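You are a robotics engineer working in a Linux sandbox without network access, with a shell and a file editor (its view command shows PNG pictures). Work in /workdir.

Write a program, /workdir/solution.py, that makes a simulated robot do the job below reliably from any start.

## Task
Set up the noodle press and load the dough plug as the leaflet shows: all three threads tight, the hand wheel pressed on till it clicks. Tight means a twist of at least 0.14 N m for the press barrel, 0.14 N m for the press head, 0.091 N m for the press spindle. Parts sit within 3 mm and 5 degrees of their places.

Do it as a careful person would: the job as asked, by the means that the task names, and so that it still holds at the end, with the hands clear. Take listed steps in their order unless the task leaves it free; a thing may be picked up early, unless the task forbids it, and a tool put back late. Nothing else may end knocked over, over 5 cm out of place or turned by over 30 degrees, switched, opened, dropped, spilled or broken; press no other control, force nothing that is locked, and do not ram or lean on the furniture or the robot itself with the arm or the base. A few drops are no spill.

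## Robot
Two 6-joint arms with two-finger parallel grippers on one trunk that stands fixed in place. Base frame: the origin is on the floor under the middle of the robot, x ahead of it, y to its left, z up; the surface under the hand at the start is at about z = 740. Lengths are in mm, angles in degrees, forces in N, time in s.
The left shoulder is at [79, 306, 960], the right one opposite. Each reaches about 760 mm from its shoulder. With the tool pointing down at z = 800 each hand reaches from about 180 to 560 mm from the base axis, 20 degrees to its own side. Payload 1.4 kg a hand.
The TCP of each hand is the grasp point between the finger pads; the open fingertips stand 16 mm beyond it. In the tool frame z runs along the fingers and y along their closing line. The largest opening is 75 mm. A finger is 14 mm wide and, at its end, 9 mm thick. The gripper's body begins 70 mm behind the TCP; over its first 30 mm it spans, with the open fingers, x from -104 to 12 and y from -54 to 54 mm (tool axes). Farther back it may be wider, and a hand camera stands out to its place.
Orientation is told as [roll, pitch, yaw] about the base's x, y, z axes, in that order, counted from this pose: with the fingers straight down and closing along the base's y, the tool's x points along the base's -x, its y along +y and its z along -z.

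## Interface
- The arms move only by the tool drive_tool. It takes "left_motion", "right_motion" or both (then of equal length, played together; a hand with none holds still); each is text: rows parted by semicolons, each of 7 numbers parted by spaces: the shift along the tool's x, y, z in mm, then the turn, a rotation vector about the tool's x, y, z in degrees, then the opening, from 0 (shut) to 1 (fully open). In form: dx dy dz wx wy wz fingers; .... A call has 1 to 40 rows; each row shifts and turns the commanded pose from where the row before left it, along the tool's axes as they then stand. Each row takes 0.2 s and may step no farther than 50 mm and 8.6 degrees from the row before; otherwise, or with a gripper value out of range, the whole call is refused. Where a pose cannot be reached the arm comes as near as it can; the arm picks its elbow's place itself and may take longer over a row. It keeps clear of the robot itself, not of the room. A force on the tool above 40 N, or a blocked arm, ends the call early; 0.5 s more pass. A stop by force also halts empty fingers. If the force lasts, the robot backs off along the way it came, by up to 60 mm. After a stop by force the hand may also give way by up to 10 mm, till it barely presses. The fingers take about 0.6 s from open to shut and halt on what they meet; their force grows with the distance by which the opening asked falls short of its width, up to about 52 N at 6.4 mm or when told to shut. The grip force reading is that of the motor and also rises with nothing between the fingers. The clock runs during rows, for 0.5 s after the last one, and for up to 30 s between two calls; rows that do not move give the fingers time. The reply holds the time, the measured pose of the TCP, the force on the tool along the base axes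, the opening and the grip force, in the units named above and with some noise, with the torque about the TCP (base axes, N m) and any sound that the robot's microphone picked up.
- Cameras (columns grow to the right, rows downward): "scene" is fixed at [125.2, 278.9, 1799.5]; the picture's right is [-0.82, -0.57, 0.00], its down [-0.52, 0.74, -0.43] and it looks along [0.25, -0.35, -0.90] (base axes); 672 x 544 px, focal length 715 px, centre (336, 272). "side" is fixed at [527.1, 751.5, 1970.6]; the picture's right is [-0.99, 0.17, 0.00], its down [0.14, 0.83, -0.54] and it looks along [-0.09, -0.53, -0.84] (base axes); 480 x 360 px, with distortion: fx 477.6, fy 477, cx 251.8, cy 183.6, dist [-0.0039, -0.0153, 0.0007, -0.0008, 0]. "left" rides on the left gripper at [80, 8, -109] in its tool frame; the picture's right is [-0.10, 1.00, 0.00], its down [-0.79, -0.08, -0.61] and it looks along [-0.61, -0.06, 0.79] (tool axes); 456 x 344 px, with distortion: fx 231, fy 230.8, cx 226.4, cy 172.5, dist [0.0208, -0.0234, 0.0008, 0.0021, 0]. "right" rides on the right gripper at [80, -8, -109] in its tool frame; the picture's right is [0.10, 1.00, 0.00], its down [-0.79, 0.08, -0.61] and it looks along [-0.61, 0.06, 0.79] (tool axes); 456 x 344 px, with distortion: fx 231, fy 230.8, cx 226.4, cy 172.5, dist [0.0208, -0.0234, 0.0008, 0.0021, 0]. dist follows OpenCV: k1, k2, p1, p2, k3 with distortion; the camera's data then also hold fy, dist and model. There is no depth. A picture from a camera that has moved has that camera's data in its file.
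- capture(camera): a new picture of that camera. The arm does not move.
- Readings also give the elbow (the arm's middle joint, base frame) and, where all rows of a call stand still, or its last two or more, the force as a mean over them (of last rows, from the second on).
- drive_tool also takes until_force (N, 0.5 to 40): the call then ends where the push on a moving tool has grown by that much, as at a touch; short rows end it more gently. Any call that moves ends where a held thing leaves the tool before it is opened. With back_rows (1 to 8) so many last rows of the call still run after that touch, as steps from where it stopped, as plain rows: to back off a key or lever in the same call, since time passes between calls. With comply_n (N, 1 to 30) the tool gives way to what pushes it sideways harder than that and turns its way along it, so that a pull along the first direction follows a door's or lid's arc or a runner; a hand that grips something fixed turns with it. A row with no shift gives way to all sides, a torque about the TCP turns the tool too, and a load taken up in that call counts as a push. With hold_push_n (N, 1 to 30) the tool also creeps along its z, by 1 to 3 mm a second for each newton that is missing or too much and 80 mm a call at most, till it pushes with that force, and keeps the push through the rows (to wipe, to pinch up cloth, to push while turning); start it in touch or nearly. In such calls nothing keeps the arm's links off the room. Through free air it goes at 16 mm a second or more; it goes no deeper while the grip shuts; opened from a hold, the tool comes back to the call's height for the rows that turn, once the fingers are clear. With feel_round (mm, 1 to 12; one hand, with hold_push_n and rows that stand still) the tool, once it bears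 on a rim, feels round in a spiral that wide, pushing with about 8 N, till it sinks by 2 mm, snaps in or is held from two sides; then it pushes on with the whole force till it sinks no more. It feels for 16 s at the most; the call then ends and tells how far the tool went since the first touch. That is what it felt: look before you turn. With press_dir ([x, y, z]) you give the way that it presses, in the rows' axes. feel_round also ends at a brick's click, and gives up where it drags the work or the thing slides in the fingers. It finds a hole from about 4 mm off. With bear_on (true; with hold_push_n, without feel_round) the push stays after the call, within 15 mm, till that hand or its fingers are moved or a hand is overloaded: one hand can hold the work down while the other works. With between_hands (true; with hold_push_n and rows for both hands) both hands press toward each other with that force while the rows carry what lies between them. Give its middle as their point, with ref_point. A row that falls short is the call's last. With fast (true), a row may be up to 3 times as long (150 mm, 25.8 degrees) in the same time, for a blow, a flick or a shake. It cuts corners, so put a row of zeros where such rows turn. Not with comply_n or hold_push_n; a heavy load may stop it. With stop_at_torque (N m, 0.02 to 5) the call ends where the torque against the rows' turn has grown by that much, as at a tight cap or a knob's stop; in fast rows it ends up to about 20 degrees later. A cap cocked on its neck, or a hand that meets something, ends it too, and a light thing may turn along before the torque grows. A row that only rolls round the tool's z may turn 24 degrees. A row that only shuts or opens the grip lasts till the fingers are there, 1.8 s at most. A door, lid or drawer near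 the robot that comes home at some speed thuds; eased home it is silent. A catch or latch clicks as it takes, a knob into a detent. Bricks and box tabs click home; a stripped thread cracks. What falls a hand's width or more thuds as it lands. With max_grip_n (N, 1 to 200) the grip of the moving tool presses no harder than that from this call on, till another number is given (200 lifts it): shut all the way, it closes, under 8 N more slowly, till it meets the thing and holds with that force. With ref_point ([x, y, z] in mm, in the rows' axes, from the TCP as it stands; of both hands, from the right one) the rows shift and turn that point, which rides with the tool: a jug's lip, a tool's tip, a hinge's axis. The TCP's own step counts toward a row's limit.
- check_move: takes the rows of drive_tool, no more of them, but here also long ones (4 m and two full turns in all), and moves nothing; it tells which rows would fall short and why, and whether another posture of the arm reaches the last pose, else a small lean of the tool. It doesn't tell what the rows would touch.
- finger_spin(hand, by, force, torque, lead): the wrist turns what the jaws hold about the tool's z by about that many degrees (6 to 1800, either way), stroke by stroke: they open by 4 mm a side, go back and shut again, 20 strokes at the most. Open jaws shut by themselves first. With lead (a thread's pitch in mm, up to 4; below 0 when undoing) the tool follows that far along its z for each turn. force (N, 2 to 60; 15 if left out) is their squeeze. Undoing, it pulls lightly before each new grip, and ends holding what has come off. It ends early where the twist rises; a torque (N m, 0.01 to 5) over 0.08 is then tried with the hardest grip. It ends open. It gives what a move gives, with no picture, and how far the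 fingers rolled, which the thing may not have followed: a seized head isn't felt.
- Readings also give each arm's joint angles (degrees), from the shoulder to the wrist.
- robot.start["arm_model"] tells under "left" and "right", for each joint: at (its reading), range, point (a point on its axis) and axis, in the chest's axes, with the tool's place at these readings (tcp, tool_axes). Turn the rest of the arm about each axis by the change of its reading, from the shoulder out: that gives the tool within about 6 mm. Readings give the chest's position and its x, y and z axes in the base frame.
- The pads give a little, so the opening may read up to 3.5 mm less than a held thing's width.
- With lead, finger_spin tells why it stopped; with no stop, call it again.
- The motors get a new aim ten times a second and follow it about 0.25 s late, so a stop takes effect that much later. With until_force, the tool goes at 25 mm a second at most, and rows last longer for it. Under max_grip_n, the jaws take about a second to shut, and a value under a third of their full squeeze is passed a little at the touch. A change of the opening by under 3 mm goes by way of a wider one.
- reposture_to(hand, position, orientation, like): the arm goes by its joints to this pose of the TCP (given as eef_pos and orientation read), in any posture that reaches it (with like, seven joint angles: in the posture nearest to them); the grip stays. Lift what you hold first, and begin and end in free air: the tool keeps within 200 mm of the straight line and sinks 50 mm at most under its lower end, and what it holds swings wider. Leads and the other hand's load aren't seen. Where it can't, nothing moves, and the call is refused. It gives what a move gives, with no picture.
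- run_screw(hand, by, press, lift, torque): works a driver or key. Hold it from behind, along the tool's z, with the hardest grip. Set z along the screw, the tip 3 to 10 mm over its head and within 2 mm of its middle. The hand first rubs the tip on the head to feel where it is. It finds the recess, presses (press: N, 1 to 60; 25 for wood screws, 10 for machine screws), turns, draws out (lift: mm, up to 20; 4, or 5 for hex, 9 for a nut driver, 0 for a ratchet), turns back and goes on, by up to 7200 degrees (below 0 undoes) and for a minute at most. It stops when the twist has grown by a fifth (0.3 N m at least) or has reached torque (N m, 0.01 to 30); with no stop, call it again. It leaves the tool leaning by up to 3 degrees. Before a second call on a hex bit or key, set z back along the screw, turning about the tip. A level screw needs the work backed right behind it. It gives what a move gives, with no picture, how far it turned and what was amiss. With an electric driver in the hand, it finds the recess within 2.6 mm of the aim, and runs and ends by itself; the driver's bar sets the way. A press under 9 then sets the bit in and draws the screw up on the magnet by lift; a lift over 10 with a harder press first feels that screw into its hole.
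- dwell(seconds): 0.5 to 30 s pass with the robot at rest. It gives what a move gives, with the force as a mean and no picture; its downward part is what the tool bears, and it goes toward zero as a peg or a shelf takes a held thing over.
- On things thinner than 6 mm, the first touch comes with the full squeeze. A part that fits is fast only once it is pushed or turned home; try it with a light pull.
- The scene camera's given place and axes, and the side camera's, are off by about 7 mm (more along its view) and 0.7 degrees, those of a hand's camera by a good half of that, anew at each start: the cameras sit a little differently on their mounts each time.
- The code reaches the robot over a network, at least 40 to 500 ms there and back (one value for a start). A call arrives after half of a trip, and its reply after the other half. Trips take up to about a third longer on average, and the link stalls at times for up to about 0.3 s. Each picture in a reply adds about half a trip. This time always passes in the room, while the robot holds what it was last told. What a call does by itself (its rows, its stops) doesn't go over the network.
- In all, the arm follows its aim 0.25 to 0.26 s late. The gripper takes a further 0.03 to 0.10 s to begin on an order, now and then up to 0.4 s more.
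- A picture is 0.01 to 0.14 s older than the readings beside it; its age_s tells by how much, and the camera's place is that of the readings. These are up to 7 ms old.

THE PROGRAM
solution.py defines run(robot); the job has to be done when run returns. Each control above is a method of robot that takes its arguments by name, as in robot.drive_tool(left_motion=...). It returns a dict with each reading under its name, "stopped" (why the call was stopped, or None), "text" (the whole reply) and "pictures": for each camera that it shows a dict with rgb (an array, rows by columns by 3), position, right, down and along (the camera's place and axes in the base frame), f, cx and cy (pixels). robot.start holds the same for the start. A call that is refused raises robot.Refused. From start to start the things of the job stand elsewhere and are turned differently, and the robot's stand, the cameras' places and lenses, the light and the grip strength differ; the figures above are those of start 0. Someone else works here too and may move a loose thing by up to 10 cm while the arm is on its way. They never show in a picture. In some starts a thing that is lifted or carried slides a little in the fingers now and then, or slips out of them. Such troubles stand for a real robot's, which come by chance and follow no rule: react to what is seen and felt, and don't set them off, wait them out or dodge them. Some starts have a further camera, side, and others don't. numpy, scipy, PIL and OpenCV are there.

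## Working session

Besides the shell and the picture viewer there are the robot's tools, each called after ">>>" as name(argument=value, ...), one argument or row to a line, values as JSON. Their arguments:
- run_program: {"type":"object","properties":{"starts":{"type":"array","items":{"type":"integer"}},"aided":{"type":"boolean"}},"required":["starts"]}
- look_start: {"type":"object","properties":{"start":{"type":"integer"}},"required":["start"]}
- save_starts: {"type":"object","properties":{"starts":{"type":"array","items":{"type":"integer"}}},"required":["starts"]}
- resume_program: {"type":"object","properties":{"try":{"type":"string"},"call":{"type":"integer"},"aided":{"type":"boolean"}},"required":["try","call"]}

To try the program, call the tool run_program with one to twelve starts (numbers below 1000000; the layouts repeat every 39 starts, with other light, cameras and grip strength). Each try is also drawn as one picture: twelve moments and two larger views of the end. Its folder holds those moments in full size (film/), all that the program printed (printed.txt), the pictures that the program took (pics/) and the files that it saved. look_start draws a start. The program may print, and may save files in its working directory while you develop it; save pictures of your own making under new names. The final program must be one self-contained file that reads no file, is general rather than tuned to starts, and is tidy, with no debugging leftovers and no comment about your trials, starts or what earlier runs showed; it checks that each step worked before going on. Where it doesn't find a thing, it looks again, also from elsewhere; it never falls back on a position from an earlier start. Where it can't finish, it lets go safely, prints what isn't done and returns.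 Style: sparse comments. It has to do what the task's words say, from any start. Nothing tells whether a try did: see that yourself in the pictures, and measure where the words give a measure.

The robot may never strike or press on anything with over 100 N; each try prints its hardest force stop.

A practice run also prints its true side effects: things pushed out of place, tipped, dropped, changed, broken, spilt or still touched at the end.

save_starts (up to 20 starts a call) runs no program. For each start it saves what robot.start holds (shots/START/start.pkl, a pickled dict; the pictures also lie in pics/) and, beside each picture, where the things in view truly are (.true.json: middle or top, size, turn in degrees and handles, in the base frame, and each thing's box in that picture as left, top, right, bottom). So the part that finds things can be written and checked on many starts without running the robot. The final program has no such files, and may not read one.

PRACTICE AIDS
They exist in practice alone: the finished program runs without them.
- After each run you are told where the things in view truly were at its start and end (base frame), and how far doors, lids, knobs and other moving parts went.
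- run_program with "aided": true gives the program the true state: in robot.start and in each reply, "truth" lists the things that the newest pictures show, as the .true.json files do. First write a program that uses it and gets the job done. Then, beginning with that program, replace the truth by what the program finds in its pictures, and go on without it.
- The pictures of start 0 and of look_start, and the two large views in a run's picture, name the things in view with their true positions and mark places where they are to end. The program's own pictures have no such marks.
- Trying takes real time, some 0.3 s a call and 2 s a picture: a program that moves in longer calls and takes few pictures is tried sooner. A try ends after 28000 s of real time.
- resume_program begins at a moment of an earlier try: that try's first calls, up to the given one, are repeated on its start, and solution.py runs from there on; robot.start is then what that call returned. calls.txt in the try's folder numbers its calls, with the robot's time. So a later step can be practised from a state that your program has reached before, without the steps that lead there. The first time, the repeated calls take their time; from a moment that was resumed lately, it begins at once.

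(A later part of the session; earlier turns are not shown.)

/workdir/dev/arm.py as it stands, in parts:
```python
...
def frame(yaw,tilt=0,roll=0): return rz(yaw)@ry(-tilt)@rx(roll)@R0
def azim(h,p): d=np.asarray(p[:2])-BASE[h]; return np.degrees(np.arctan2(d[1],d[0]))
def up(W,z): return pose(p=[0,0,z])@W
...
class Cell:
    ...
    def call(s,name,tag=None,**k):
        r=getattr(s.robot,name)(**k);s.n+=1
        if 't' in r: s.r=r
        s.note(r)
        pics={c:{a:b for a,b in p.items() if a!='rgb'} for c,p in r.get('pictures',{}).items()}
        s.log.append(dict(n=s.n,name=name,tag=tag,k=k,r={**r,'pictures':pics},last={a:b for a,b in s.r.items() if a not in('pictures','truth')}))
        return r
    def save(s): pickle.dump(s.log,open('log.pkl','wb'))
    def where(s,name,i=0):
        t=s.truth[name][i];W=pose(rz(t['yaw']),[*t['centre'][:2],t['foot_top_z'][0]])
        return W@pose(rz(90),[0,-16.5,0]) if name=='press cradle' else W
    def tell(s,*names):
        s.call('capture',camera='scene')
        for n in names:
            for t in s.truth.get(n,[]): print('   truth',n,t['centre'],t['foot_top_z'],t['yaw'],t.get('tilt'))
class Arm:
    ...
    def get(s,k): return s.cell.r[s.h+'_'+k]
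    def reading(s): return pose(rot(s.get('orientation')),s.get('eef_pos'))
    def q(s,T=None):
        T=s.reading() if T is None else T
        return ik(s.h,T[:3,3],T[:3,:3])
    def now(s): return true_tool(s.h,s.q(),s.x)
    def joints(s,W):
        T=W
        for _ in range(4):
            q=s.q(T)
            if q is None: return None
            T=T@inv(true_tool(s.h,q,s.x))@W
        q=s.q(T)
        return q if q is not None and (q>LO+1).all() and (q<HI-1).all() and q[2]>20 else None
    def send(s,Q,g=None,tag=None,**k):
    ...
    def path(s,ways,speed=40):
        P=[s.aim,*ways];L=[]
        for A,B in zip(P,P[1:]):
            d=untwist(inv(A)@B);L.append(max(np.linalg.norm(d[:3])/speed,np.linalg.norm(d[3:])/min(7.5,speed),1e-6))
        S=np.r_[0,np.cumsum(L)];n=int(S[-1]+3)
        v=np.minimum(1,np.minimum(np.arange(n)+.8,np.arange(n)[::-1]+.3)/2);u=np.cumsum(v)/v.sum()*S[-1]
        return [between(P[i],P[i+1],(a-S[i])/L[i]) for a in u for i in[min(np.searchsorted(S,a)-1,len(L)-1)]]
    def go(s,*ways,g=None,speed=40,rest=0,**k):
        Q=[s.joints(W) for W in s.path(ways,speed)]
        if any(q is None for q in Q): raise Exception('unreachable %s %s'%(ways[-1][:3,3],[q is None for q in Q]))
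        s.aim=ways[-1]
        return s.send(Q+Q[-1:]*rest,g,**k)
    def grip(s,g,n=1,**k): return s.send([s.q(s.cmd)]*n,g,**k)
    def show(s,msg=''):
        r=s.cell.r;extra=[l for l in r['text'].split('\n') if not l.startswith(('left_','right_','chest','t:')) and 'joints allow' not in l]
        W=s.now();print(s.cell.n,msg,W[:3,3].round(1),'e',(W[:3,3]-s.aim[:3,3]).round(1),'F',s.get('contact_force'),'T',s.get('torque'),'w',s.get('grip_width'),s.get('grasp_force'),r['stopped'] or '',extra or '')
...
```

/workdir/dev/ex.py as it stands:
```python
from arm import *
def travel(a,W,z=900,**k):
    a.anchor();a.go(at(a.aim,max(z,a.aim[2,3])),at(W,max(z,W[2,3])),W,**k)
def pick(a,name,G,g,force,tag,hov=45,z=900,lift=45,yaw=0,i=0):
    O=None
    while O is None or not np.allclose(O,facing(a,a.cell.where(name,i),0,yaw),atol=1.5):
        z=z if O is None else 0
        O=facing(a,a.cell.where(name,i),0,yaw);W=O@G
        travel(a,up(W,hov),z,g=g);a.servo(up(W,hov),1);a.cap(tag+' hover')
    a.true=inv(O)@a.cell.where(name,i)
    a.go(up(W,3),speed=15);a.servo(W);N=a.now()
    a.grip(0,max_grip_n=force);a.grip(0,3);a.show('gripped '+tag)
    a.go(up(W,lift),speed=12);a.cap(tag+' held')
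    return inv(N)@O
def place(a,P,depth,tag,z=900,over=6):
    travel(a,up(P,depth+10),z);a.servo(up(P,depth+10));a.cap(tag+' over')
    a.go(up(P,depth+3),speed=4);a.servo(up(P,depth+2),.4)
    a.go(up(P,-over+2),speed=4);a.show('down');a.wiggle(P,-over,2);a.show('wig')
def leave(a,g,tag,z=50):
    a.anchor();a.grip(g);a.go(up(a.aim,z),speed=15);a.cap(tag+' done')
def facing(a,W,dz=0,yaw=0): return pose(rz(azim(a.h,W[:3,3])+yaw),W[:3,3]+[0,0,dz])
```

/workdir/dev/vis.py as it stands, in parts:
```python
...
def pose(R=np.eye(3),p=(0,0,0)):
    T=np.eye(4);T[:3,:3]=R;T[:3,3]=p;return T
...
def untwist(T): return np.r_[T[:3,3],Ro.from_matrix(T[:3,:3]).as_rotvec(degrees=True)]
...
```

>>> resume_program(
  try="011_start3",
  call=252,
  aided=true,
)

```text
start 3: the program ran to its end; ended at 337 s after 40 calls; force stops 0; side effects: np barrel is still touched; picture: runs/012_start3/film.png
truly, at the start (base frame, mm): press foot middle [300.0, -40.0, 756.0], turned 88.0 degrees; noodle dish middle [294.0, 192.0, 754.0], turned 100.0 degrees; press leg middle [470.0, 243.0, 790.0], turned -99.0 degrees; press leg middle [462.0, 194.0, 790.0], turned -99.0 degrees; press leg middle [454.0, 145.0, 790.0], turned -99.0 degrees; press cradle middle [295.0, 343.0, 748.0], turned 20.0 degrees; noodle die middle [448.0, 25.0, 749.0], turned 106.0 degrees; dough plug middle [381.0, -448.0, 760.0], turned -166.0 degrees; piston middle [356.0, -297.0, 755.0], turned -99.0 degrees; press barrel middle [473.0, -350.0, 778.0], turned -48.0 degrees; press head middle [452.0, -129.0, 757.0], turned 126.0 degrees; press spindle middle [351.0, 97.0, 767.0], turned 127.0 degrees; hand wheel middle [324.0, -179.0, 753.0], turned 81.0 degrees; pin rack middle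 [458.0, 169.0, 753.0], turned -99.0 degrees; dough saucer middle [264.0, -430.0, 747.0], turned -90.0 degrees; leaflet middle [616.0, -20.0, 873.0], turned -90.0 degrees
truly, at the end (base frame, mm): press foot middle [300.0, -40.0, 756.0], turned 88.0 degrees; noodle dish middle [307.0, -44.0, 771.0], turned 76.0 degrees; press leg middle [234.0, -39.0, 799.0], turned -156.0 degrees; press leg middle [331.0, -99.0, 799.0], turned -140.0 degrees; press leg middle [335.0, 16.0, 799.0], turned -124.0 degrees; press cradle middle [308.0, -27.0, 838.0], turned -32.0 degrees; noodle die middle [299.0, -41.0, 846.0], turned 113.0 degrees; dough plug middle [381.0, -448.0, 760.0], turned -166.0 degrees; piston middle [356.0, -297.0, 755.0], turned -99.0 degrees; press barrel middle [299.0, -41.0, 879.0], turned 11.0 degrees; press head middle [452.0, -129.0, 757.0], turned 126.0 degrees; press spindle middle [351.0, 97.0, 767.0], turned 127.0 degrees; hand wheel middle [324.0, -179.0, 753.0], turned 81.0 degrees; chilli paste pot middle [244.0, 505.0, 753.0], turned -90.0 degrees; pot cap middle [334.0, 505.0, 745.0], turned -90.0 degrees; thumb nut middle [439.0, 510.0, 748.0], turned -90.0 degrees
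.7] e [-0.1  0.1  7.3] F [6.5, 5.7, 4.3] T [-0.19, 0.17, 0.1] w 49.2 37.4  
      [([299.0, -40.0, 881.0], -23.0, 0), ([300.0, -40.0, 756.0], 88.0, 0)]
3 turn [300.1 -38.3 905.4] e [0.  1.1 7.1] F [5.6, 4.3, 3.0] T [-0.05, 0.11, 0.11] w 49.2 37.4  
      [([299.0, -39.0, 881.0], -53.0, 0), ([300.0, -40.0, 756.0], 88.0, 0)]
4 turn [300.2 -38.9 905. ] e [-0.1  0.6  7. ] F [5.8, 3.9, 3.8] T [-0.13, 0.11, 0.08] w 49.2 37.4  
      [([300.0, -39.0, 881.0], -83.0, 0), ([300.0, -40.0, 756.0], 88.0, 0)]
9 regrip [298.9 -40.7 903.9] e [0.1 0.3 4.6] F [1.0, 0.1, 2.7] T [0.06, 0.27, 0.04] w 48.5 37.1  
10 turn [296.8 -40.8 904.1] e [-1.7 -0.5  4.9] F [-1.1, -1.4, 1.5] T [-0.02, 0.37, 0.07] w 48.5 37.0  
      [([298.0, -40.0, 881.0], -112.0, 0), ([300.0, -40.0, 756.0], 88.0, 0)]
11 turn [297.  -40.3 903.6] e [-1.5 -0.8  4.6] F [-4.8, -5.7, -0.4] T [0.07, 0.18, 0.08] w 48.5 36.8  
      [([298.0, -40.0, 881.0], -142.0, 0), ([300.0, -40.0, 756.0], 88.0, 0)]
12 turn [297.6 -39.6 903.2] e [-1.4 -0.8  4.4] F [-3.5, -6.3, 0.3] T [0.05, 0.13, 0.12] w 48.5 36.9  
      [([299.0, -40.0, 880.0], -172.0, 0), ([300.0, -40.0, 756.0], 88.0, 0)]
19 regrip [298.6 -42.5 902.7] e [ 0.  -0.   4.7] F [3.7, 3.3, 4.7] T [-0.08, 0.32, 0.04] w 48.3 36.6  
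20 turn [296.4 -42.8 902.5] e [-1.1 -1.3  4.7] F [-2.3, -3.6, 0.3] T [-0.02, 0.38, 0.06] w 48.3 36.5  
      [([297.0, -42.0, 880.0], 159.0, 0), ([300.0, -40.0, 756.0], 88.0, 0)]
21 turn [296.3 -41.3 902.4] e [-0.9 -1.3  4.7] F [-0.8, -1.7, 1.7] T [0.01, 0.17, 0.07] w 48.3 36.4  
      [([298.0, -40.0, 880.0], 129.0, 0), ([300.0, -40.0, 756.0], 88.0, 0)]
22 turn [296.6 -38.9 902.2] e [-0.9 -0.3  4.8] F [4.3, 3.2, 4.1] T [0.0, 0.11, 0.08] w 48.3 36.6  
      [([299.0, -39.0, 880.0], 99.0, 0), ([300.0, -40.0, 756.0], 88.0, 0)]
27 regrip [298.7 -44.1 902. ] e [0.  0.3 4.7] F [1.4, 1.3, 3.6] T [-0.12, 0.27, 0.0] w 48.7 36.2  
28 turn [296.2 -44.  901.6] e [-0.5 -0.8  4.5] F [-1.9, -3.8, 0.4] T [-0.04, 0.32, 0.09] w 48.7 36.2  
      [([297.0, -42.0, 880.0], 70.0, 0), ([300.0, -40.0, 756.0], 88.0, 0)]
29 turn [295.  -41.5 901.5] e [-0.5 -0.4  4.6] F [1.8, -0.2, 2.5] T [0.08, 0.3, 0.1] w 48.7 36.1  
      [([297.0, -40.0, 879.0], 40.0, 0), ([300.0, -40.0, 756.0], 88.0, 0)]
30 turn [296.4 -38.7 900.9] e [0.8 0.  4.1] F [-1.6, -1.4, 1.5] T [0.16, -0.02, 0.07] w 48.7 36.5  
      [([299.0, -38.0, 879.0], 10.0, 0), ([300.0, -40.0, 756.0], 88.0, 0)]
40 regrip [299.6 -43.9 902.7] e [-0.1 -0.4  4.9] F [2.8, 4.0, 5.5] T [-0.09, 0.4, 0.02] w 48.4 36.3
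```

```bash
cd /workdir; cat > solution.py <<'E'
import sys;sys.path.insert(0,'/workdir/dev')
from ex import *
def run(robot):
    c=Cell(robot)
    try: main(c)
    finally: c.save()
def tr(c,*ns): print('     ',[(t['centre'],t['yaw'],t['tilt']) for n in ns for t in c.truth[n]])
def main(c):
    a=c.R;a.g=0
    for i in range(4):
        r=c.call('finger_spin',hand='right',by=360,force=15,lead=3,torque=.2);a.show('spin');tr(c,'press barrel','press foot','press cradle')
        print({k:v for k,v in r.items() if not k.startswith(('left','right','chest','text','truth'))})
E
```

```text
(no output)
```

>>> resume_program(
  try="011_start3",
  call=252,
  aided=true,
)

```text
start 3: the program ran to its end; ended at 534 s after 5 calls; force stops 0; side effects: none; picture: runs/013_start3/film.png
truly, at the start (base frame, mm): press foot middle [300.0, -40.0, 756.0], turned 88.0 degrees; noodle dish middle [294.0, 192.0, 754.0], turned 100.0 degrees; press leg middle [470.0, 243.0, 790.0], turned -99.0 degrees; press leg middle [462.0, 194.0, 790.0], turned -99.0 degrees; press leg middle [454.0, 145.0, 790.0], turned -99.0 degrees; press cradle middle [295.0, 343.0, 748.0], turned 20.0 degrees; noodle die middle [448.0, 25.0, 749.0], turned 106.0 degrees; dough plug middle [381.0, -448.0, 760.0], turned -166.0 degrees; piston middle [356.0, -297.0, 755.0], turned -99.0 degrees; press barrel middle [473.0, -350.0, 778.0], turned -48.0 degrees; press head middle [452.0, -129.0, 757.0], turned 126.0 degrees; press spindle middle [351.0, 97.0, 767.0], turned 127.0 degrees; hand wheel middle [324.0, -179.0, 753.0], turned 81.0 degrees; pin rack middle [458.0, 169.0, 753.0], turned -99.0 degrees; dough saucer middle [264.0, -430.0, 747.0], turned -90.0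 degrees; leaflet middle [616.0, -20.0, 873.0], turned -90.0 degrees
truly, at the end (base frame, mm): press foot middle [300.0, -40.0, 756.0], turned 88.0 degrees; noodle dish middle [307.0, -44.0, 771.0], turned 76.0 degrees; press leg middle [234.0, -38.0, 798.0], turned -157.0 degrees; press leg middle [335.0, 16.0, 799.0], turned -126.0 degrees; press cradle middle [309.0, -26.0, 837.0], turned -32.0 degrees; noodle die middle [300.0, -41.0, 846.0], turned 113.0 degrees; dough plug middle [381.0, -448.0, 760.0], turned -166.0 degrees; piston middle [356.0, -297.0, 755.0], turned -99.0 degrees; press barrel middle [300.0, -40.0, 881.0], turned -92.0 degrees; press head middle [452.0, -129.0, 757.0], turned 126.0 degrees; press spindle middle [351.0, 97.0, 767.0], turned 127.0 degrees; hand wheel middle [324.0, -179.0, 753.0], turned 81.0 degrees; chilli paste pot middle [244.0, 505.0, 753.0], turned -90.0 degrees; pot cap middle [334.0, 505.0, 745.0], turned -90.0 degrees; thumb nut middle [439.0, 510.0, 748.0], turned -90.0 degrees; pin rack middle [459.0, 169.0, 753.0], turned -99.0 degrees
2 spin [302.3 -40.7 893.4] e [  2.8  -1.1 -12.3] F [-1.0, -1.6, -0.1] T [0.01, -0.03, 0.0] w 75.0 0.0  ['fingers rolled: 103.0', 'strokes: 5']
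      [([300.0, -40.0, 881.0], -93.0, 0), ([300.0, -40.0, 756.0], 88.0, 0), ([309.0, -26.0, 837.0], -32.0, 0)]
{'stopped': None, 't': 348.0, 'fingers rolled': 103.0, 'strokes': 5, 'pictures': {}}
3 spin [306.1 -42.  883.8] e [  6.6  -2.3 -21.8] F [0.1, 0.4, -0.4] T [-0.01, 0.01, 0.01] w 75.0 0.0  ['fingers rolled: 3.0', 'strokes: 3']
      [([300.0, -40.0, 881.0], -93.0, 0), ([300.0, -40.0, 756.0], 88.0, 0), ([309.0, -26.0, 837.0], -32.0, 0)]
{'stopped': None, 't': 410.2, 'fingers rolled': 3.0, 'strokes': 3, 'pictures': {}}
4 spin [308.4 -45.7 873.5] e [  8.9  -6.  -32.2] F [-1.4, -0.4, -0.8] T [-0.02, 0.01, 0.01] w 75.0 0.1  ['fingers rolled: 3.0', 'strokes: 3']
      [([300.0, -40.0, 881.0], -93.0, 0), ([300.0, -40.0, 756.0], 88.0, 0), ([309.0, -26.0, 837.0], -32.0, 0)]
{'stopped': None, 't': 472.7, 'fingers rolled': 3.0, 'strokes': 3, 'pictures': {}}
5 spin [309.5 -49.2 872.9] e [  9.9  -9.5 -32.8] F [-0.4, -0.2, -0.5] T [0.0, 0.0, 0.02] w 75.0 0.0  ['fingers rolled: 3.0', 'strokes: 3']
      [([300.0, -40.0, 881.0], -92.0, 0), ([300.0, -40.0, 756.0], 88.0, 0), ([309.0, -26.0, 837.0], -32.0, 0)]
{'stopped': None, 't': 533.6, 'fingers rolled': 3.0, 'strokes': 3, 'pictures': {}}
```

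```bash
cd /workdir; cat runs/013_start3/printed.txt; ls runs/013_start3
```

```text
2 spin [302.3 -40.7 893.4] e [  2.8  -1.1 -12.3] F [-1.0, -1.6, -0.1] T [0.01, -0.03, 0.0] w 75.0 0.0  ['fingers rolled: 103.0', 'strokes: 5']
      [([300.0, -40.0, 881.0], -93.0, 0), ([300.0, -40.0, 756.0], 88.0, 0), ([309.0, -26.0, 837.0], -32.0, 0)]
{'stopped': None, 't': 348.0, 'fingers rolled': 103.0, 'strokes': 5, 'pictures': {}}
3 spin [306.1 -42.  883.8] e [  6.6  -2.3 -21.8] F [0.1, 0.4, -0.4] T [-0.01, 0.01, 0.01] w 75.0 0.0  ['fingers rolled: 3.0', 'strokes: 3']
      [([300.0, -40.0, 881.0], -93.0, 0), ([300.0, -40.0, 756.0], 88.0, 0), ([309.0, -26.0, 837.0], -32.0, 0)]
{'stopped': None, 't': 410.2, 'fingers rolled': 3.0, 'strokes': 3, 'pictures': {}}
4 spin [308.4 -45.7 873.5] e [  8.9  -6.  -32.2] F [-1.4, -0.4, -0.8] T [-0.02, 0.01, 0.01] w 75.0 0.1  ['fingers rolled: 3.0', 'strokes: 3']
      [([300.0, -40.0, 881.0], -93.0, 0), ([300.0, -40.0, 756.0], 88.0, 0), ([309.0, -26.0, 837.0], -32.0, 0)]
{'stopped': None, 't': 472.7, 'fingers rolled': 3.0, 'strokes': 3, 'pictures': {}}
5 spin [309.5 -49.2 872.9] e [  9.9  -9.5 -32.8] F [-0.4, -0.2, -0.5] T [0.0, 0.0, 0.02] w 75.0 0.0  ['fingers rolled: 3.0', 'strokes: 3']
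      [([300.0, -40.0, 881.0], -92.0, 0), ([300.0, -40.0, 756.0], 88.0, 0), ([309.0, -26.0, 837.0], -32.0, 0)]
{'stopped': None, 't': 533.6, 'fingers rolled': 3.0, 'strokes': 3, 'pictures': {}}
calls.txt
film
film.png
log.pkl
pics
printed.txt
solution.py
```

```bash
cd /workdir; cat >> dev/ex.py <<'E'
def tr(c,*ns): return ' '.join('%s %d %d'%(t['centre'],t['yaw'],t['tilt']) for n in ns for t in c.truth[n])
def turn(a,C,d,dz,step=8,**k):
    n=int(abs(d)/step-1e-6)+1;W=a.aim;C=pose(p=C[:3,3])
    P=[C@pose(rz(d*i/n),[0,0,dz*i/n])@inv(C)@W for i in range(1,n+1)];a.aim=P[-1]
    return a.send([a.joints(W) for W in P],**k)
def tq(a):
    T=a.reading();F=np.array(a.get('contact_force'));M=np.array(a.get('torque'))
    return 'Tz %.2f t6 %.2f lag %.2f F %s e %s'%(M[2],(M+np.cross(T[:3,0]*.044,F))[2],(a.q(a.cmd)-a.q())[5],F,(a.now()-a.aim)[:3,3].round(1))
def sound(a): return [l for l in a.cell.r['text'].split('\n') if not l.startswith(('left_','right_','chest','t:')) and 'joints allow' not in l] or ''
E
cat > solution.py <<'E'
import sys;sys.path.insert(0,'/workdir/dev')
from ex import *
def run(robot):
    c=Cell(robot)
    try: main(c)
    finally: c.save()
def main(c):
    a=c.R;a.g=0
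    F=c.where('press foot')
    a.aim=pose(p=[.8,-.8,-7.8])@a.now();p,R=fk('right',a.joints(a.aim));a.cmd=pose(R,p)
    a.go(up(a.aim,4))
    def rep(m): print(m,tq(a),tr(c,'press barrel','press foot'),sound(a))
    turn(a,F,-100,-.8);rep('')
    for i in range(5):
        a.grip(.8);turn(a,F,200,0);a.grip(0);rep('regrip')
        for j in range(4):
            r=turn(a,F,-50,-.4,stop_at_torque=.2);rep('turn')
            if r['stopped']: break
        if r['stopped']: break
    c.mark=c.n;print('n',c.n)
    for i in range(14):
        turn(a,F,-2,0);rep('more')
E
```

```text
(no output)
```

>>> resume_program(
  try="011_start3",
  call=252,
  aided=true,
)

```text
start 3: the program ran to its end; ended at 358 s after 42 calls; force stops 0; side effects: np barrel is still touched; picture: runs/014_start3/film.png
truly, at the start (base frame, mm): press foot middle [300.0, -40.0, 756.0], turned 88.0 degrees; noodle dish middle [294.0, 192.0, 754.0], turned 100.0 degrees; press leg middle [470.0, 243.0, 790.0], turned -99.0 degrees; press leg middle [462.0, 194.0, 790.0], turned -99.0 degrees; press leg middle [454.0, 145.0, 790.0], turned -99.0 degrees; press cradle middle [295.0, 343.0, 748.0], turned 20.0 degrees; noodle die middle [448.0, 25.0, 749.0], turned 106.0 degrees; dough plug middle [381.0, -448.0, 760.0], turned -166.0 degrees; piston middle [356.0, -297.0, 755.0], turned -99.0 degrees; press barrel middle [473.0, -350.0, 778.0], turned -48.0 degrees; press head middle [452.0, -129.0, 757.0], turned 126.0 degrees; press spindle middle [351.0, 97.0, 767.0], turned 127.0 degrees; hand wheel middle [324.0, -179.0, 753.0], turned 81.0 degrees; pin rack middle [458.0, 169.0, 753.0], turned -99.0 degrees; dough saucer middle [264.0, -430.0, 747.0],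 turned -90.0 degrees; leaflet middle [616.0, -20.0, 873.0], turned -90.0 degrees
truly, at the end (base frame, mm): press foot middle [300.0, -40.0, 756.0], turned 88.0 degrees; noodle dish middle [307.0, -44.0, 771.0], turned 76.0 degrees; press leg middle [235.0, -35.0, 799.0], turned -153.0 degrees; press leg middle [328.0, -100.0, 799.0], turned -137.0 degrees; press leg middle [338.0, 14.0, 799.0], turned -126.0 degrees; press cradle middle [310.0, -27.0, 838.0], turned -38.0 degrees; noodle die middle [301.0, -40.0, 847.0], turned 107.0 degrees; dough plug middle [381.0, -448.0, 760.0], turned -166.0 degrees; piston middle [356.0, -297.0, 755.0], turned -99.0 degrees; press barrel middle [300.0, -40.0, 876.0], turned 1.0 degrees; press head middle [452.0, -129.0, 757.0], turned 126.0 degrees; press spindle middle [351.0, 97.0, 767.0], turned 127.0 degrees; hand wheel middle [324.0, -179.0, 753.0], turned 81.0 degrees; chilli paste pot middle [244.0, 505.0, 753.0], turned -90.0 degrees; pot cap middle [334.0, 505.0, 745.0], turned -90.0 degrees; thumb nut middle [439.0, 510.0, 748.0], turned -90.0 degrees
  1.1  3.4] [298.0, -40.0, 877.0] -176 0 [300.0, -40.0, 756.0] 88 0 
turn Tz 0.10 t6 0.12 lag 0.00 F [-4.1 -4.5  0.1] e [-1.   0.8  3.6] [298.0, -40.0, 877.0] 134 0 [300.0, -40.0, 756.0] 88 0 
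turn Tz 0.09 t6 0.21 lag 0.08 F [-0.8 -2.7 -0.1] e [-1.4  2.3  3.7] [298.0, -39.0, 877.0] 84 0 [300.0, -40.0, 756.0] 88 0 
turn Tz 0.11 t6 0.11 lag -0.09 F [-0.2  0.1 -0.5] e [-1.   2.2  3.7] [298.0, -38.0, 876.0] 33 0 [300.0, -40.0, 756.0] 88 0 
regrip Tz 0.01 t6 0.06 lag -0.42 F [ 0.8  0.7 -0.3] e [-1.9  1.3  4. ] [300.0, -40.0, 876.0] 36 0 [300.0, -40.0, 756.0] 88 0 
turn Tz 0.07 t6 0.12 lag 0.00 F [0.5 1.5 0.6] e [0. 0. 0.] [300.0, -39.0, 876.0] 8 0 [300.0, -40.0, 756.0] 88 0 ['stopped in row 5 (right hand): the torque grew by the amount asked; the commanded pose is now the measured one']
n 28
more Tz 0.10 t6 0.10 lag 0.76 F [ 0.3 -0.8  0.2] e [-0.5 -0.6  0. ] [299.0, -39.0, 876.0] 7 0 [300.0, -40.0, 756.0] 88 0 
more Tz 0.27 t6 0.20 lag 1.33 F [-0.5 -3.2 -0.4] e [-0.7 -1.2 -0.1] [299.0, -40.0, 876.0] 5 0 [300.0, -40.0, 756.0] 88 0 
more Tz 0.32 t6 0.47 lag 1.10 F [ 2.8  2.2 -0.1] e [-0.4 -0.9  0.3] [300.0, -39.0, 876.0] 3 0 [300.0, -40.0, 756.0] 88 0 
more Tz 0.39 t6 0.15 lag 1.65 F [-4.1 -5.1 -0.2] e [-0.6 -1.  -0.1] [300.0, -40.0, 876.0] 2 0 [300.0, -40.0, 756.0] 88 0 
more Tz 0.43 t6 0.33 lag 2.34 F [-1.5 -2.9  0.1] e [-0.3 -0.9  0.1] [300.0, -40.0, 876.0] 2 0 [300.0, -40.0, 756.0] 88 0 
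more Tz 0.45 t6 0.39 lag 2.42 F [-0.7 -2.8  0.4] e [-0.2 -0.6  0.1] [300.0, -40.0, 876.0] 1 0 [300.0, -40.0, 756.0] 88 0 
more Tz 0.46 t6 0.28 lag 2.21 F [-3.  -4.7  0. ] e [ 0.2 -0.6  0.1] [300.0, -40.0, 876.0] 1 0 [300.0, -40.0, 756.0] 88 0 
more Tz 0.30 t6 0.37 lag 1.42 F [1.1 2.1 0.2] e [ 0.  -0.5  0.3] [300.0, -40.0, 876.0] 2 0 [300.0, -40.0, 756.0] 88 0 
more Tz 0.33 t6 0.24 lag 1.54 F [-1.8 -1.6 -0.2] e [ 0.1 -0.3 -0. ] [300.0, -40.0, 876.0] 2 0 [300.0, -40.0, 756.0] 88 0 
more Tz 0.46 t6 0.45 lag 2.19 F [-0.3  0.3  0. ] e [-0.1 -0.5  0.2] [300.0, -40.0, 876.0] 1 0 [300.0, -40.0, 756.0] 88 0 
more Tz 0.74 t6 0.55 lag 3.43 F [-3.4 -7.5 -0.8] e [-0.1 -0.6 -0.1] [300.0, -40.0, 876.0] 1 0 [300.0, -40.0, 756.0] 88 0 
more Tz 0.82 t6 0.86 lag 4.21 F [0.8 1.7 0.8] e [-0.  -0.3  0.2] [300.0, -40.0, 876.0] 1 0 [300.0, -40.0, 756.0] 88 0 
more Tz 0.85 t6 0.75 lag 4.66 F [-2.2 -1.1  0.2] e [ 0.1 -0.4  0. ] [300.0, -40.0, 876.0] 1 0 [300.0, -40.0, 756.0] 88 0 
more Tz 0.88 t6 0.80 lag 4.85 F [-1.9 -0.7  0.4] e [-0.1 -0.2 -0. ] [300.0, -40.0, 876.0] 1 0 [300.0, -40.0, 756.0] 88 0
```

```bash
cd /workdir; head -c 2200 runs/014_start3/printed.txt
```

```text
 Tz 0.08 t6 -0.10 lag -0.24 F [ 3.2  2.5 -0.4] e [-0.7  1.8  4.3] [299.0, -39.0, 881.0] -93 0 [300.0, -40.0, 756.0] 88 0 
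regrip Tz 0.00 t6 -0.09 lag -0.48 F [-1.2 -1.6 -0.2] e [-1.2  0.7  2.8] [300.0, -39.0, 881.0] -92 0 [300.0, -40.0, 756.0] 88 0 
turn Tz 0.09 t6 -0.00 lag -0.07 F [-2.  -2.   0.2] e [-2.2  1.4  3.5] [299.0, -40.0, 881.0] -141 0 [300.0, -40.0, 756.0] 88 0 
turn Tz 0.02 t6 -0.00 lag 0.10 F [ 1.7  2.4 -0.3] e [-0.2  1.2  3.4] [299.0, -39.0, 880.0] 169 0 [300.0, -40.0, 756.0] 88 0 
turn Tz 0.07 t6 0.03 lag -0.06 F [1.  0.7 0.4] e [0.  1.7 3. ] [298.0, -39.0, 880.0] 119 0 [300.0, -40.0, 756.0] 88 0 
turn Tz 0.04 t6 -0.06 lag -0.04 F [1.6 1.5 0.3] e [-0.2  0.7  3.5] [298.0, -38.0, 879.0] 69 0 [300.0, -40.0, 756.0] 88 0 
regrip Tz -0.03 t6 -0.12 lag -0.44 F [-0.6 -2.   0.3] e [-1.4  1.1  3.1] [300.0, -39.0, 879.0] 71 0 [300.0, -40.0, 756.0] 88 0 
turn Tz 0.08 t6 0.03 lag 0.41 F [-1.  -1.6 -0.3] e [-1.   1.2  3.4] [299.0, -40.0, 879.0] 22 0 [300.0, -40.0, 756.0] 88 0 
turn Tz 0.06 t6 0.10 lag 0.18 F [-2.5 -3.8 -0.6] e [-1.3  1.   3.4] [298.0, -41.0, 879.0] -28 0 [300.0, -40.0, 756.0] 88 0 
turn Tz 0.10 t6 0.32 lag 0.21 F [-3.4 -4.6  0.9] e [-1.1  0.8  3.5] [298.0, -40.0, 878.0] -79 0 [300.0, -40.0, 756.0] 88 0 
turn Tz 0.02 t6 -0.12 lag 0.18 F [2.3 2.1 0.1] e [-0.2  0.6  3.6] [298.0, -39.0, 878.0] -129 0 [300.0, -40.0, 756.0] 88 0 
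regrip Tz -0.01 t6 0.01 lag -0.33 F [0.6 0.1 0.5] e [-1.1  1.   3.4] [300.0, -39.0, 878.0] -127 0 [300.0, -40.0, 756.0] 88 0 
turn Tz 0.11 t6 0.03 lag -0.11 F [-1.5 -4.1  0.1] e [-2.8  1.1  3.4] [298.0, -40.0, 877.0] -176 0 [300.0, -40.0, 756.0] 88 0 
turn Tz 0.10 t6 0.12 lag 0.00 F [-4.1 -4.5  0.1] e [-1.   0.8  3.6] [298.0, -40.0, 877.0] 134 0 [300.0, -40.0, 756.0] 88 0 
turn Tz 0.09 t6 0.21 lag 0.08 F [-0.8 -2.7 -0.1] e [-1.4  2.3  3.7] [298.0, -39.0, 877.0] 84 0 [300.0, -40.0, 756.0] 88 0 
turn Tz 0.11 t6 0.11 lag -0.09 F [-0.2  0.1 -0.5] e [-1.   2.2  3.7] [298.0, -38.0, 876.0] 33 0 [300.0, -40.0, 756.0] 88 0 
regrip Tz 0.01 t6 0.06 lag -0.42 F [ 0.8  0.7 -0.3] e [-1.9  1.3  4. ] [300.0, -40.0, 876.0] 36 0 [300.0, -40.0, 756.0] 88 0 
turn Tz 0.07 t6 0.12 lag 0.00 F [0.5 1.5 0.6] e [0. 0. 0.] [300.0, -39.0, 876.0] 8 0 [
```

```bash
cd /workdir; cat >> dev/ex.py <<'E'
def screw(a,C,pitch,op,target,name,span=(100,-100)):
    c=a.cell
    def rep(m): print(m,tq(a),tr(c,name,'press cradle'),sound(a))
    def yaw(): return untwist(a.aim@inv(pose(frame(azim(a.h,C[:3,3])))))[5]
    for i in range(9):
        r=turn(a,C,span[1]-yaw(),pitch*(span[1]-yaw())/360,stop_at_torque=.15);rep('turn')
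        if r['stopped']:
            for k in range(8):
                turn(a,C,-1.5,0);rep(' more')
                if a.get('torque')[2]>target: break
            turn(a,C,4,0);rep('back')
            if k<7: return
        a.grip(op);turn(a,C,span[0]-yaw(),0);a.grip(0)
E
cat > solution.py <<'E'
import sys;sys.path.insert(0,'/workdir/dev')
from ex import *
def run(robot):
    c=Cell(robot)
    try: main(c)
    finally: c.save()
def main(c):
    a=c.R;a.g=0
    F=c.where('press foot')
    leave(a,1,'barrel',45);print(tr(c,'press cradle','press barrel'))
    H=pick(a,'dough plug',pose(frame(0,0),[0,0,38]),.85,10,'plug',z=970)
    place(a,facing(a,F,174-20)@inv(H),20,'plug',980,over=0);leave(a,.75,'plug',30);c.tell('dough plug')
    H=pick(a,'piston',pose(frame(0,0),[0,0,35]),.6,20,'piston',z=970)
    place(a,facing(a,F,155)@inv(H),19,'piston',980,over=2);leave(a,.5,'piston',30);c.tell('piston')
    H=pick(a,'press head',pose(frame(0,0),[0,0,22]),1,30,'head',z=970)
    place(a,facing(a,F,168)@inv(H),18,'head',970,over=4);c.tell('press head','piston');print('n',c.n)
    screw(a,F,3,.92,.35,'press head');leave(a,1,'head',30);c.tell('press head')
E
```

```text
(no output)
```

>>> resume_program(
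  try="014_start3",
  call=283,
  aided=true,
)

```text
start 3: the program crashed; ended at 425 s after 59 calls; force stops 0; side effects: none; picture: runs/015_start3/film.png
truly, at the start (base frame, mm): press foot middle [300.0, -40.0, 756.0], turned 88.0 degrees; noodle dish middle [294.0, 192.0, 754.0], turned 100.0 degrees; press leg middle [470.0, 243.0, 790.0], turned -99.0 degrees; press leg middle [462.0, 194.0, 790.0], turned -99.0 degrees; press leg middle [454.0, 145.0, 790.0], turned -99.0 degrees; press cradle middle [295.0, 343.0, 748.0], turned 20.0 degrees; noodle die middle [448.0, 25.0, 749.0], turned 106.0 degrees; dough plug middle [381.0, -448.0, 760.0], turned -166.0 degrees; piston middle [356.0, -297.0, 755.0], turned -99.0 degrees; press barrel middle [473.0, -350.0, 778.0], turned -48.0 degrees; press head middle [452.0, -129.0, 757.0], turned 126.0 degrees; press spindle middle [351.0, 97.0, 767.0], turned 127.0 degrees; hand wheel middle [324.0, -179.0, 753.0], turned 81.0 degrees; pin rack middle [458.0, 169.0, 753.0], turned -99.0 degrees; dough saucer middle [264.0, -430.0, 747.0], turned -90.0 degrees; leaflet middle [616.0, -20.0, 873.0], turned -90.0 degrees
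truly, at the end (base frame, mm): press foot middle [300.0, -40.0, 756.0], turned 88.0 degrees; noodle dish middle [307.0, -44.0, 771.0], turned 76.0 degrees; press leg middle [234.0, -38.0, 798.0], turned -155.0 degrees; press leg middle [331.0, -99.0, 799.0], turned -139.0 degrees; press leg middle [335.0, 16.0, 799.0], turned -126.0 degrees; press cradle middle [309.0, -26.0, 837.0], turned -32.0 degrees; piston middle [301.0, -40.0, 910.0], turned -52.0 degrees; press barrel middle [300.0, -40.0, 876.0], turned 9.0 degrees; press head middle [452.0, -129.0, 757.0], turned 126.0 degrees; press spindle middle [351.0, 97.0, 767.0], turned 127.0 degrees; hand wheel middle [324.0, -179.0, 753.0], turned 81.0 degrees; chilli paste pot middle [244.0, 505.0, 753.0], turned -90.0 degrees; pot cap middle [334.0, 505.0, 745.0], turned -90.0 degrees; thumb nut middle [439.0, 510.0, 748.0], turned -90.0 degrees; thumb nut middle [439.0, 575.0, 748.0], turned -90.0 degrees; steamed leaf parcel middle [299.0, 633.0, 753.0], turned -86.0 degrees
[309.0, -26.0, 837.0] -32 0 [300.0, -40.0, 876.0] 9 0
13 gripped plug [ 380.5 -447.9  776.7] e [-0.5  0.1 -1.3] F [1.4, 0.0, 0.3] T [0.0, -0.01, -0.02] w 36.8 11.6  
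24 down [301.4 -39.1 936.1] e [1.  1.  2.5] F [0.1, 0.2, -0.1] T [-0.01, 0.0, -0.01] w 36.8 12.0  
25 wig [301.5 -39.  932. ] e [1.2 1.2 0.3] F [1.1, 0.9, 0.3] T [0.02, 0.03, 0.0] w 36.8 11.1  
   truth dough plug [302.0, -38.0, 875.0] [855.0, 895.0] -94.0 0
36 gripped piston [ 355.  -297.4  773.3] e [-1.  -0.4 -1.7] F [1.8, 0.0, -0.3] T [0.0, 0.06, -0.06] w 16.9 15.8  
54 down [299.7 -40.3 932.5] e [ 0.1 -0.3  2.7] F [0.2, -0.7, 1.1] T [-0.01, 0.02, 0.0] w 16.9 16.2  
55 wig [300.  -40.3 928. ] e [ 0.3 -0.3  0.1] F [-0.2, 1.1, 0.4] T [0.0, -0.01, -0.02] w 16.9 16.4  
   truth piston [301.0, -40.0, 910.0] [895.0, 925.0] -52.0 0
Traceback (most recent call last):
  File "solution.py", line 5, in run
    try: main(c)
         ~~~~^^^
  File "solution.py", line 15, in main
    H=pick(a,'press head',pose(frame(0,0),[0,0,22]),1,30,'head',z=970)
  File "/workdir/dev/ex.py", line 9, in pick
    travel(a,up(W,hov),z,g=g);a.servo(up(W,hov),1);a.cap(tag+' hover')
    ~~~~~~^^^^^^^^^^^^^^^^^^^
  File "/workdir/dev/ex.py", line 3, in travel
    a.anchor();a.go(at(a.aim,max(z,a.aim[2,3])),at(W,max(z,W[2,3])),W,**k)
               ~~~~^^^^^^^^^^^^^^^^^^^^^^^^^^^^^^^^^^^^^^^^^^^^^^^^^^^^^^^
  File "/workdir/dev/arm.py", line 79, in go
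    if any(q is None for q in Q): raise Exception('unreachable %s %s'%(ways[-1][:3,3],[q is None for q in Q]))
                                  ^^^^^^^^^^^^^^^^^^^^^^^^^^^^^^^^^^^^^^^^^^^^^^^^^^^^^^^^^^^^^^^^^^^^^^^^^^^^
Exception: unreachable [ 452. -129.  807.] [False, False, False, False, True, True, False, False, False, False, False]
```

```bash
cd /workdir; head -c 1500 runs/015_start3/printed.txt
```

```text
[309.0, -26.0, 837.0] -32 0 [300.0, -40.0, 876.0] 9 0
13 gripped plug [ 380.5 -447.9  776.7] e [-0.5  0.1 -1.3] F [1.4, 0.0, 0.3] T [0.0, -0.01, -0.02] w 36.8 11.6  
24 down [301.4 -39.1 936.1] e [1.  1.  2.5] F [0.1, 0.2, -0.1] T [-0.01, 0.0, -0.01] w 36.8 12.0  
25 wig [301.5 -39.  932. ] e [1.2 1.2 0.3] F [1.1, 0.9, 0.3] T [0.02, 0.03, 0.0] w 36.8 11.1  
   truth dough plug [302.0, -38.0, 875.0] [855.0, 895.0] -94.0 0
36 gripped piston [ 355.  -297.4  773.3] e [-1.  -0.4 -1.7] F [1.8, 0.0, -0.3] T [0.0, 0.06, -0.06] w 16.9 15.8  
54 down [299.7 -40.3 932.5] e [ 0.1 -0.3  2.7] F [0.2, -0.7, 1.1] T [-0.01, 0.02, 0.0] w 16.9 16.2  
55 wig [300.  -40.3 928. ] e [ 0.3 -0.3  0.1] F [-0.2, 1.1, 0.4] T [0.0, -0.01, -0.02] w 16.9 16.4  
   truth piston [301.0, -40.0, 910.0] [895.0, 925.0] -52.0 0
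Traceback (most recent call last):
  File "solution.py", line 5, in run
    try: main(c)
         ~~~~^^^
  File "solution.py", line 15, in main
    H=pick(a,'press head',pose(frame(0,0),[0,0,22]),1,30,'head',z=970)
  File "/workdir/dev/ex.py", line 9, in pick
    travel(a,up(W,hov),z,g=g);a.servo(up(W,hov),1);a.cap(tag+' hover')
    ~~~~~~^^^^^^^^^^^^^^^^^^^
  File "/workdir/dev/ex.py", line 3, in travel
    a.anchor();a.go(at(a.aim,max(z,a.aim[2,3])),at(W,max(z,W[2,3])),W,**
```

```bash
cd /workdir; cat > solution.py <<'E'
import sys;sys.path.insert(0,'/workdir/dev')
from ex import *
def run(robot):
    c=Cell(robot)
    try: main(c)
    finally: c.save()
def main(c):
    a=c.R
    F=c.where('press foot')
    a.go(pose(frame(30),[390,-140,930]))
    H=pick(a,'press head',pose(frame(0,0),[0,0,22]),1,30,'head',z=900)
    a.go(pose(frame(30),[390,-140,950]))
    place(a,facing(a,F,166)@inv(H),20,'head',970,over=4);c.tell('press head','piston');print('n',c.n)
    screw(a,F,3,.92,.35,'press head');leave(a,1,'head',30);c.tell('press head')
E
```

```text
(no output)
```

>>> resume_program(
  try="015_start3",
  call=341,
  aided=true,
)

```text
start 3: the program ran to its end; ended at 555 s after 93 calls; force stops 0; side effects: none; picture: runs/016_start3/film.png
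truly, at the start (base frame, mm): press foot middle [300.0, -40.0, 756.0], turned 88.0 degrees; noodle dish middle [294.0, 192.0, 754.0], turned 100.0 degrees; press leg middle [470.0, 243.0, 790.0], turned -99.0 degrees; press leg middle [462.0, 194.0, 790.0], turned -99.0 degrees; press leg middle [454.0, 145.0, 790.0], turned -99.0 degrees; press cradle middle [295.0, 343.0, 748.0], turned 20.0 degrees; noodle die middle [448.0, 25.0, 749.0], turned 106.0 degrees; dough plug middle [381.0, -448.0, 760.0], turned -166.0 degrees; piston middle [356.0, -297.0, 755.0], turned -99.0 degrees; press barrel middle [473.0, -350.0, 778.0], turned -48.0 degrees; press head middle [452.0, -129.0, 757.0], turned 126.0 degrees; press spindle middle [351.0, 97.0, 767.0], turned 127.0 degrees; hand wheel middle [324.0, -179.0, 753.0], turned 81.0 degrees; pin rack middle [458.0, 169.0, 753.0], turned -99.0 degrees; dough saucer middle [264.0, -430.0, 747.0], turned -90.0 degrees; leaflet middle [616.0, -20.0, 873.0], turned -90.0 degrees
truly, at the end (base frame, mm): press foot middle [300.0, -40.0, 756.0], turned 88.0 degrees; noodle dish middle [307.0, -44.0, 771.0], turned 76.0 degrees; press leg middle [331.0, -98.0, 798.0], turned -138.0 degrees; press leg middle [335.0, 16.0, 799.0], turned -126.0 degrees; press cradle middle [309.0, -26.0, 837.0], turned -32.0 degrees; piston middle [300.0, -40.0, 910.0], turned -53.0 degrees; press barrel middle [300.0, -40.0, 876.0], turned 6.0 degrees; press head middle [300.0, -40.0, 923.0], turned 146.0 degrees; press spindle middle [351.0, 97.0, 767.0], turned 127.0 degrees; hand wheel middle [324.0, -179.0, 753.0], turned 81.0 degrees; chilli paste pot middle [244.0, 505.0, 753.0], turned -90.0 degrees; pot cap middle [334.0,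 505.0, 745.0], turned -90.0 degrees; thumb nut middle [439.0, 510.0, 748.0], turned -90.0 degrees; thumb nut middle [439.0, 575.0, 748.0], turned -90.0 degrees; steamed leaf parcel middle [299.0, 633.0, 753.0], turned -86.0 degrees; steamed leaf parcel middle [359.0, 633.0, 753.0], turned -92.0 degrees
1 F [2.1 5.  0.7] e [ 0.6 -0.4 -0.1] [301.0, -39.0, 923.0] 148 0 [310.0, -26.0, 838.0] -35 0 
turn Tz -0.08 t6 0.05 lag 0.00 F [1.6 2.6 0.3] e [0. 0. 0.] [301.0, -39.0, 923.0] 149 0 [309.0, -25.0, 837.0] -30 0 ['stopped in row 3 (right hand): the torque grew by the amount asked; the commanded pose is now the measured one']
 more Tz 0.08 t6 0.13 lag 0.08 F [0.8 0.8 1.2] e [-0.7 -1.1  0.1] [300.0, -40.0, 923.0] 147 0 [309.0, -26.0, 837.0] -31 0 
 more Tz 0.11 t6 0.28 lag 0.45 F [2.4 3.1 0.4] e [-1.4 -0.6 -0.2] [300.0, -40.0, 923.0] 146 0 [309.0, -26.0, 837.0] -33 0 
 more Tz 0.14 t6 0.07 lag 0.70 F [-0.9 -1.3  0.4] e [-1.2 -1.1 -0.1] [300.0, -40.0, 923.0] 145 0 [309.0, -26.0, 838.0] -34 0 
 more Tz 0.22 t6 0.11 lag 1.23 F [-1.1 -2.6 -0.2] e [-0.4 -0.7 -0.1] [300.0, -39.0, 923.0] 144 0 [310.0, -26.0, 838.0] -35 0 
 more Tz 0.32 t6 0.36 lag 1.41 F [ 1.4 -0.1  3. ] e [-1.2 -0.5 -0.2] [300.0, -40.0, 923.0] 143 0 [310.0, -26.0, 838.0] -36 0 
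 more Tz 0.25 t6 0.25 lag 1.36 F [ 0.5 -0.8 -0.5] e [-1.2 -1.3 -0.1] [300.0, -40.0, 923.0] 143 0 [310.0, -27.0, 838.0] -36 0 
 more Tz 0.14 t6 0.03 lag 1.08 F [-1.8 -1.6  0.7] e [-0.5 -1.   0.3] [300.0, -40.0, 924.0] 142 0 [310.0, -26.0, 838.0] -36 0 
 more Tz 0.34 t6 0.28 lag 2.17 F [-0.7 -1.5  0.2] e [-0.5 -1.   0.3] [300.0, -40.0, 924.0] 142 0 [310.0, -26.0, 838.0] -37 0 
back Tz 0.03 t6 0.11 lag 0.00 F [ 1.2  1.3 -0.8] e [-0.2 -0.   0.6] [301.0, -39.0, 924.0] 144 0 [310.0, -25.0, 838.0] -35 0 
turn Tz -0.02 t6 0.14 lag 0.00 F [3.  2.3 1.7] e [0. 0. 0.] [300.0, -40.0, 923.0] 146 0 [309.0, -26.0, 837.0] -32 0 ['stopped in row 3 (right hand): the torque grew by the amount asked; the commanded pose is now the measured one']
 more Tz 0.11 t6 0.03 lag 0.47 F [-0.6 -1.8 -0.7] e [-0.1 -0.9  0. ] [300.0, -40.0, 923.0] 146 0 [309.0, -27.0, 838.0] -33 0 
 more Tz 0.17 t6 -0.05 lag 0.63 F [-2.5 -4.4  1. ] e [-0.3 -1.1 -0.2] [300.0, -41.0, 923.0] 144 0 [309.0, -27.0, 838.0] -34 0 
 more Tz 0.19 t6 0.04 lag 0.48 F [-1.3 -3.4  0.6] e [-0.8 -0.4  0.2] [300.0, -40.0, 924.0] 143 0 [310.0, -27.0, 838.0] -36 0 
 more Tz 0.25 t6 0.15 lag 1.53 F [-0.4 -2.9  0. ] e [-0.4 -0.7  0.1] [300.0, -40.0, 924.0] 142 0 [310.0, -27.0, 838.0] -36 0 
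 more Tz 0.43 t6 0.26 lag 2.29 F [-1.7 -3.8  0.4] e [-0.3 -0.8  0.2] [300.0, -40.0, 924.0] 142 0 [310.0, -27.0, 838.0] -37 0 
back Tz -0.03 t6 0.16 lag -0.03 F [1.4 4.8 0.5] e [0.2 0.1 0.6] [300.0, -40.0, 924.0] 143 0 [310.0, -26.0, 838.0] -35 0 
   truth press head [300.0, -40.0, 923.0] [906.0, 940.0] 146.0 0
```

```bash
cd /workdir; head -28 runs/016_start3/printed.txt | cut -c1-170
cat > solution.py <<'E'
import sys;sys.path.insert(0,'/workdir/dev')
from ex import *
def run(robot):
    c=Cell(robot)
    try: main(c)
    finally: c.save()
def main(c):
    a=c.R
    F=c.where('press foot')
    a.go(pose(frame(45,20),[351,97,970]))
    H=pick(a,'press spindle',pose(frame(0,10),[0,0,42]),.7,30,'spindle',z=900)
    a.go(pose(frame(45,10),[320,60,985]))
    place(a,facing(a,F,200-20)@inv(H),20,'spindle',0,over=4);c.tell('press spindle');print('n',c.n)
    a.aim=up(a.now(),-3);a.go(a.aim)
    screw(a,F,2,.5,.25,'press spindle',(90,-90));leave(a,.8,'spindle',25);c.tell('press spindle')
E
```

```text
19 gripped head [ 453.5 -128.5  759.5] e [ 1.5  0.5 -2.5] F [1.2, 0.4, 0.6] T [-0.04, 0.06, -0.01] w 56.5 27.2  
38 down [299.7 -38.8 931.4] e [-0.4  0.9  7. ] F [4.7, 3.1, 1.8] T [-0.04, 0.15, -0.01] w 56.5 27.0  
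39 wig [299.8 -38.7 930.9] e [-0.3  1.   8.4] F [2.3, 1.0, 2.8] T [-0.1, 0.11, 0.06] w 56.5 26.3  
   truth press head [299.0, -40.0, 929.0] [912.0, 946.0] 149.0 0
   truth piston [299.0, -40.0, 910.0] [895.0, 925.0] -53.0 0
n 40
turn Tz 0.08 t6 0.04 lag 0.54 F [0.6 0.8 2.3] e [-0.  -1.3  8.5] [299.0, -40.0, 928.0] 50 0 [308.0, -26.0, 838.0] -32 0 
turn Tz 0.08 t6 -0.14 lag 0.03 F [3.6 3.7 2.1] e [-0.9 -1.4  5.6] [299.0, -41.0, 927.0] -151 0 [308.0, -27.0, 838.0] -32 0 
turn Tz 0.08 t6 -0.08 lag 0.11 F [3.2 1.9 3.3] e [-0.9 -0.3  5. ] [299.0, -41.0, 925.0] 9 0 [308.0, -27.0, 837.0] -32 0 
turn Tz 0.15 t6 0.05 lag 0.91 F [1.5 1.8 0.8] e [-0.6 -1.3  5.8] [299.0, -41.0, 924.0] 170 0 [308.0, -27.0, 838.0] -33 0 
turn Tz 0.05 t6 0.15 lag 0.00 F [1.  2.4 0.1] e [0. 0. 0.] [300.0, -39.0, 923.0] 156 0 [309.0, -25.0, 838.0] -34 0 ['stopped in row 3 (right hand): the torque grew by the
 more Tz 0.18 t6 -0.02 lag 0.36 F [-2.5 -4.3 -0.3] e [-0.9 -0.3 -0.3] [300.0, -39.0, 924.0] 155 0 [309.0, -26.0, 838.0] -35 0 
 more Tz 0.14 t6 0.10 lag 0.78 F [-0.2 -1.4  0.3] e [-0.8 -0.9  0.1] [299.0, -40.0, 924.0] 154 0 [309.0, -27.0, 838.0] -36 0 
 more Tz 0.21 t6 0.09 lag 0.93 F [-1.7 -2.4 -0.3] e [-0.7 -0.5 -0. ] [300.0, -40.0, 924.0] 152 0 [309.0, -26.0, 838.0] -36 0 
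 more Tz 0.30 t6 0.37 lag 1.27 F [ 1.9 -0.1  0.1] e [-1.2 -0.5 -0. ] [300.0, -40.0, 924.0] 151 0 [309.0, -26.0, 838.0] -36 0 
 more Tz 0.26 t6 0.40 lag 1.11 F [1.7 3.5 0.9] e [-0.  -0.4  0.3] [300.0, -39.0, 924.0] 150 0 [310.0, -26.0, 838.0] -36 0 
 more Tz 0.26 t6 0.12 lag 1.04 F [-1.5 -3.7  0.3] e [-0.7 -0.9  0.3] [300.0, -40.0, 924.0] 148 0 [309.0, -26.0, 838.0] -36 0 
 more Tz 0.30 t6 0.24 lag 1.06 F [-0.6 -1.5 -0.9] e [-1.  -0.7  0.2] [300.0, -40.0, 924.0] 147 0 [309.0, -27.0, 838.0] -37 0 
 more Tz 0.26 t6 0.20 lag 1.42 F [-0.6 -1.7  0.3] e [-0.6 -1.   0.1] [300.0, -40.0, 924.0] 146 0 [309.0, -27.0, 838.0] -37 0 
back Tz 0.01 t6 0.20 lag -0.11 F [2.1 5.  0.7] e [ 0.6 -0.4 -0.1] [301.0, -39.0, 923.0] 148 0 [310.0, -26.0, 838.0] -35 0 
turn Tz -0.08 t6 0.05 lag 0.00 F [1.6 2.6 0.3] e [0. 0. 0.] [301.0, -39.0, 923.0] 149 0 [309.0, -25.0, 837.0] -30 0 ['stopped in row 3 (right hand): the torque grew by th
 more Tz 0.08 t6 0.13 lag 0.08 F [0.8 0.8 1.2] e [-0.7 -1.1  0.1] [300.0, -40.0, 923.0] 147 0 [309.0, -26.0, 837.0] -31 0 
 more Tz 0.11 t6 0.28 lag 0.45 F [2.4 3.1 0.4] e [-1.4 -0.6 -0.2] [300.0, -40.0, 923.0] 146 0 [309.0, -26.0, 837.0] -33 0 
 more Tz 0.14 t6 0.07 lag 0.70 F [-0.9 -1.3  0.4] e [-1.2 -1.1 -0.1] [300.0, -40.0, 923.0] 145 0 [309.0, -26.0, 838.0] -34 0 
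 more Tz 0.22 t6 0.11 lag 1.23 F [-1.1 -2.6 -0.2] e [-0.4 -0.7 -0.1] [300.0, -39.0, 923.0] 144 0 [310.0, -26.0, 838.0] -35 0 
 more Tz 0.32 t6 0.36 lag 1.41 F [ 1.4 -0.1  3. ] e [-1.2 -0.5 -0.2] [300.0, -40.0, 923.0] 143 0 [310.0, -26.0, 838.0] -36 0 
 more Tz 0.25 t6 0.25 lag 1.36 F [ 0.5 -0.8 -0.5] e [-1.2 -1.3 -0.1] [300.0, -40.0, 923.0] 143 0 [310.0, -27.0, 838.0] -36 0 
 more Tz 0.14 t6 0.03 lag 1.08 F [-1.8 -1.6  0.7] e [-0.5 -1.   0.3] [300.0, -40.0, 924.0] 142 0 [310.0, -26.0, 838.0] -36 0 
```

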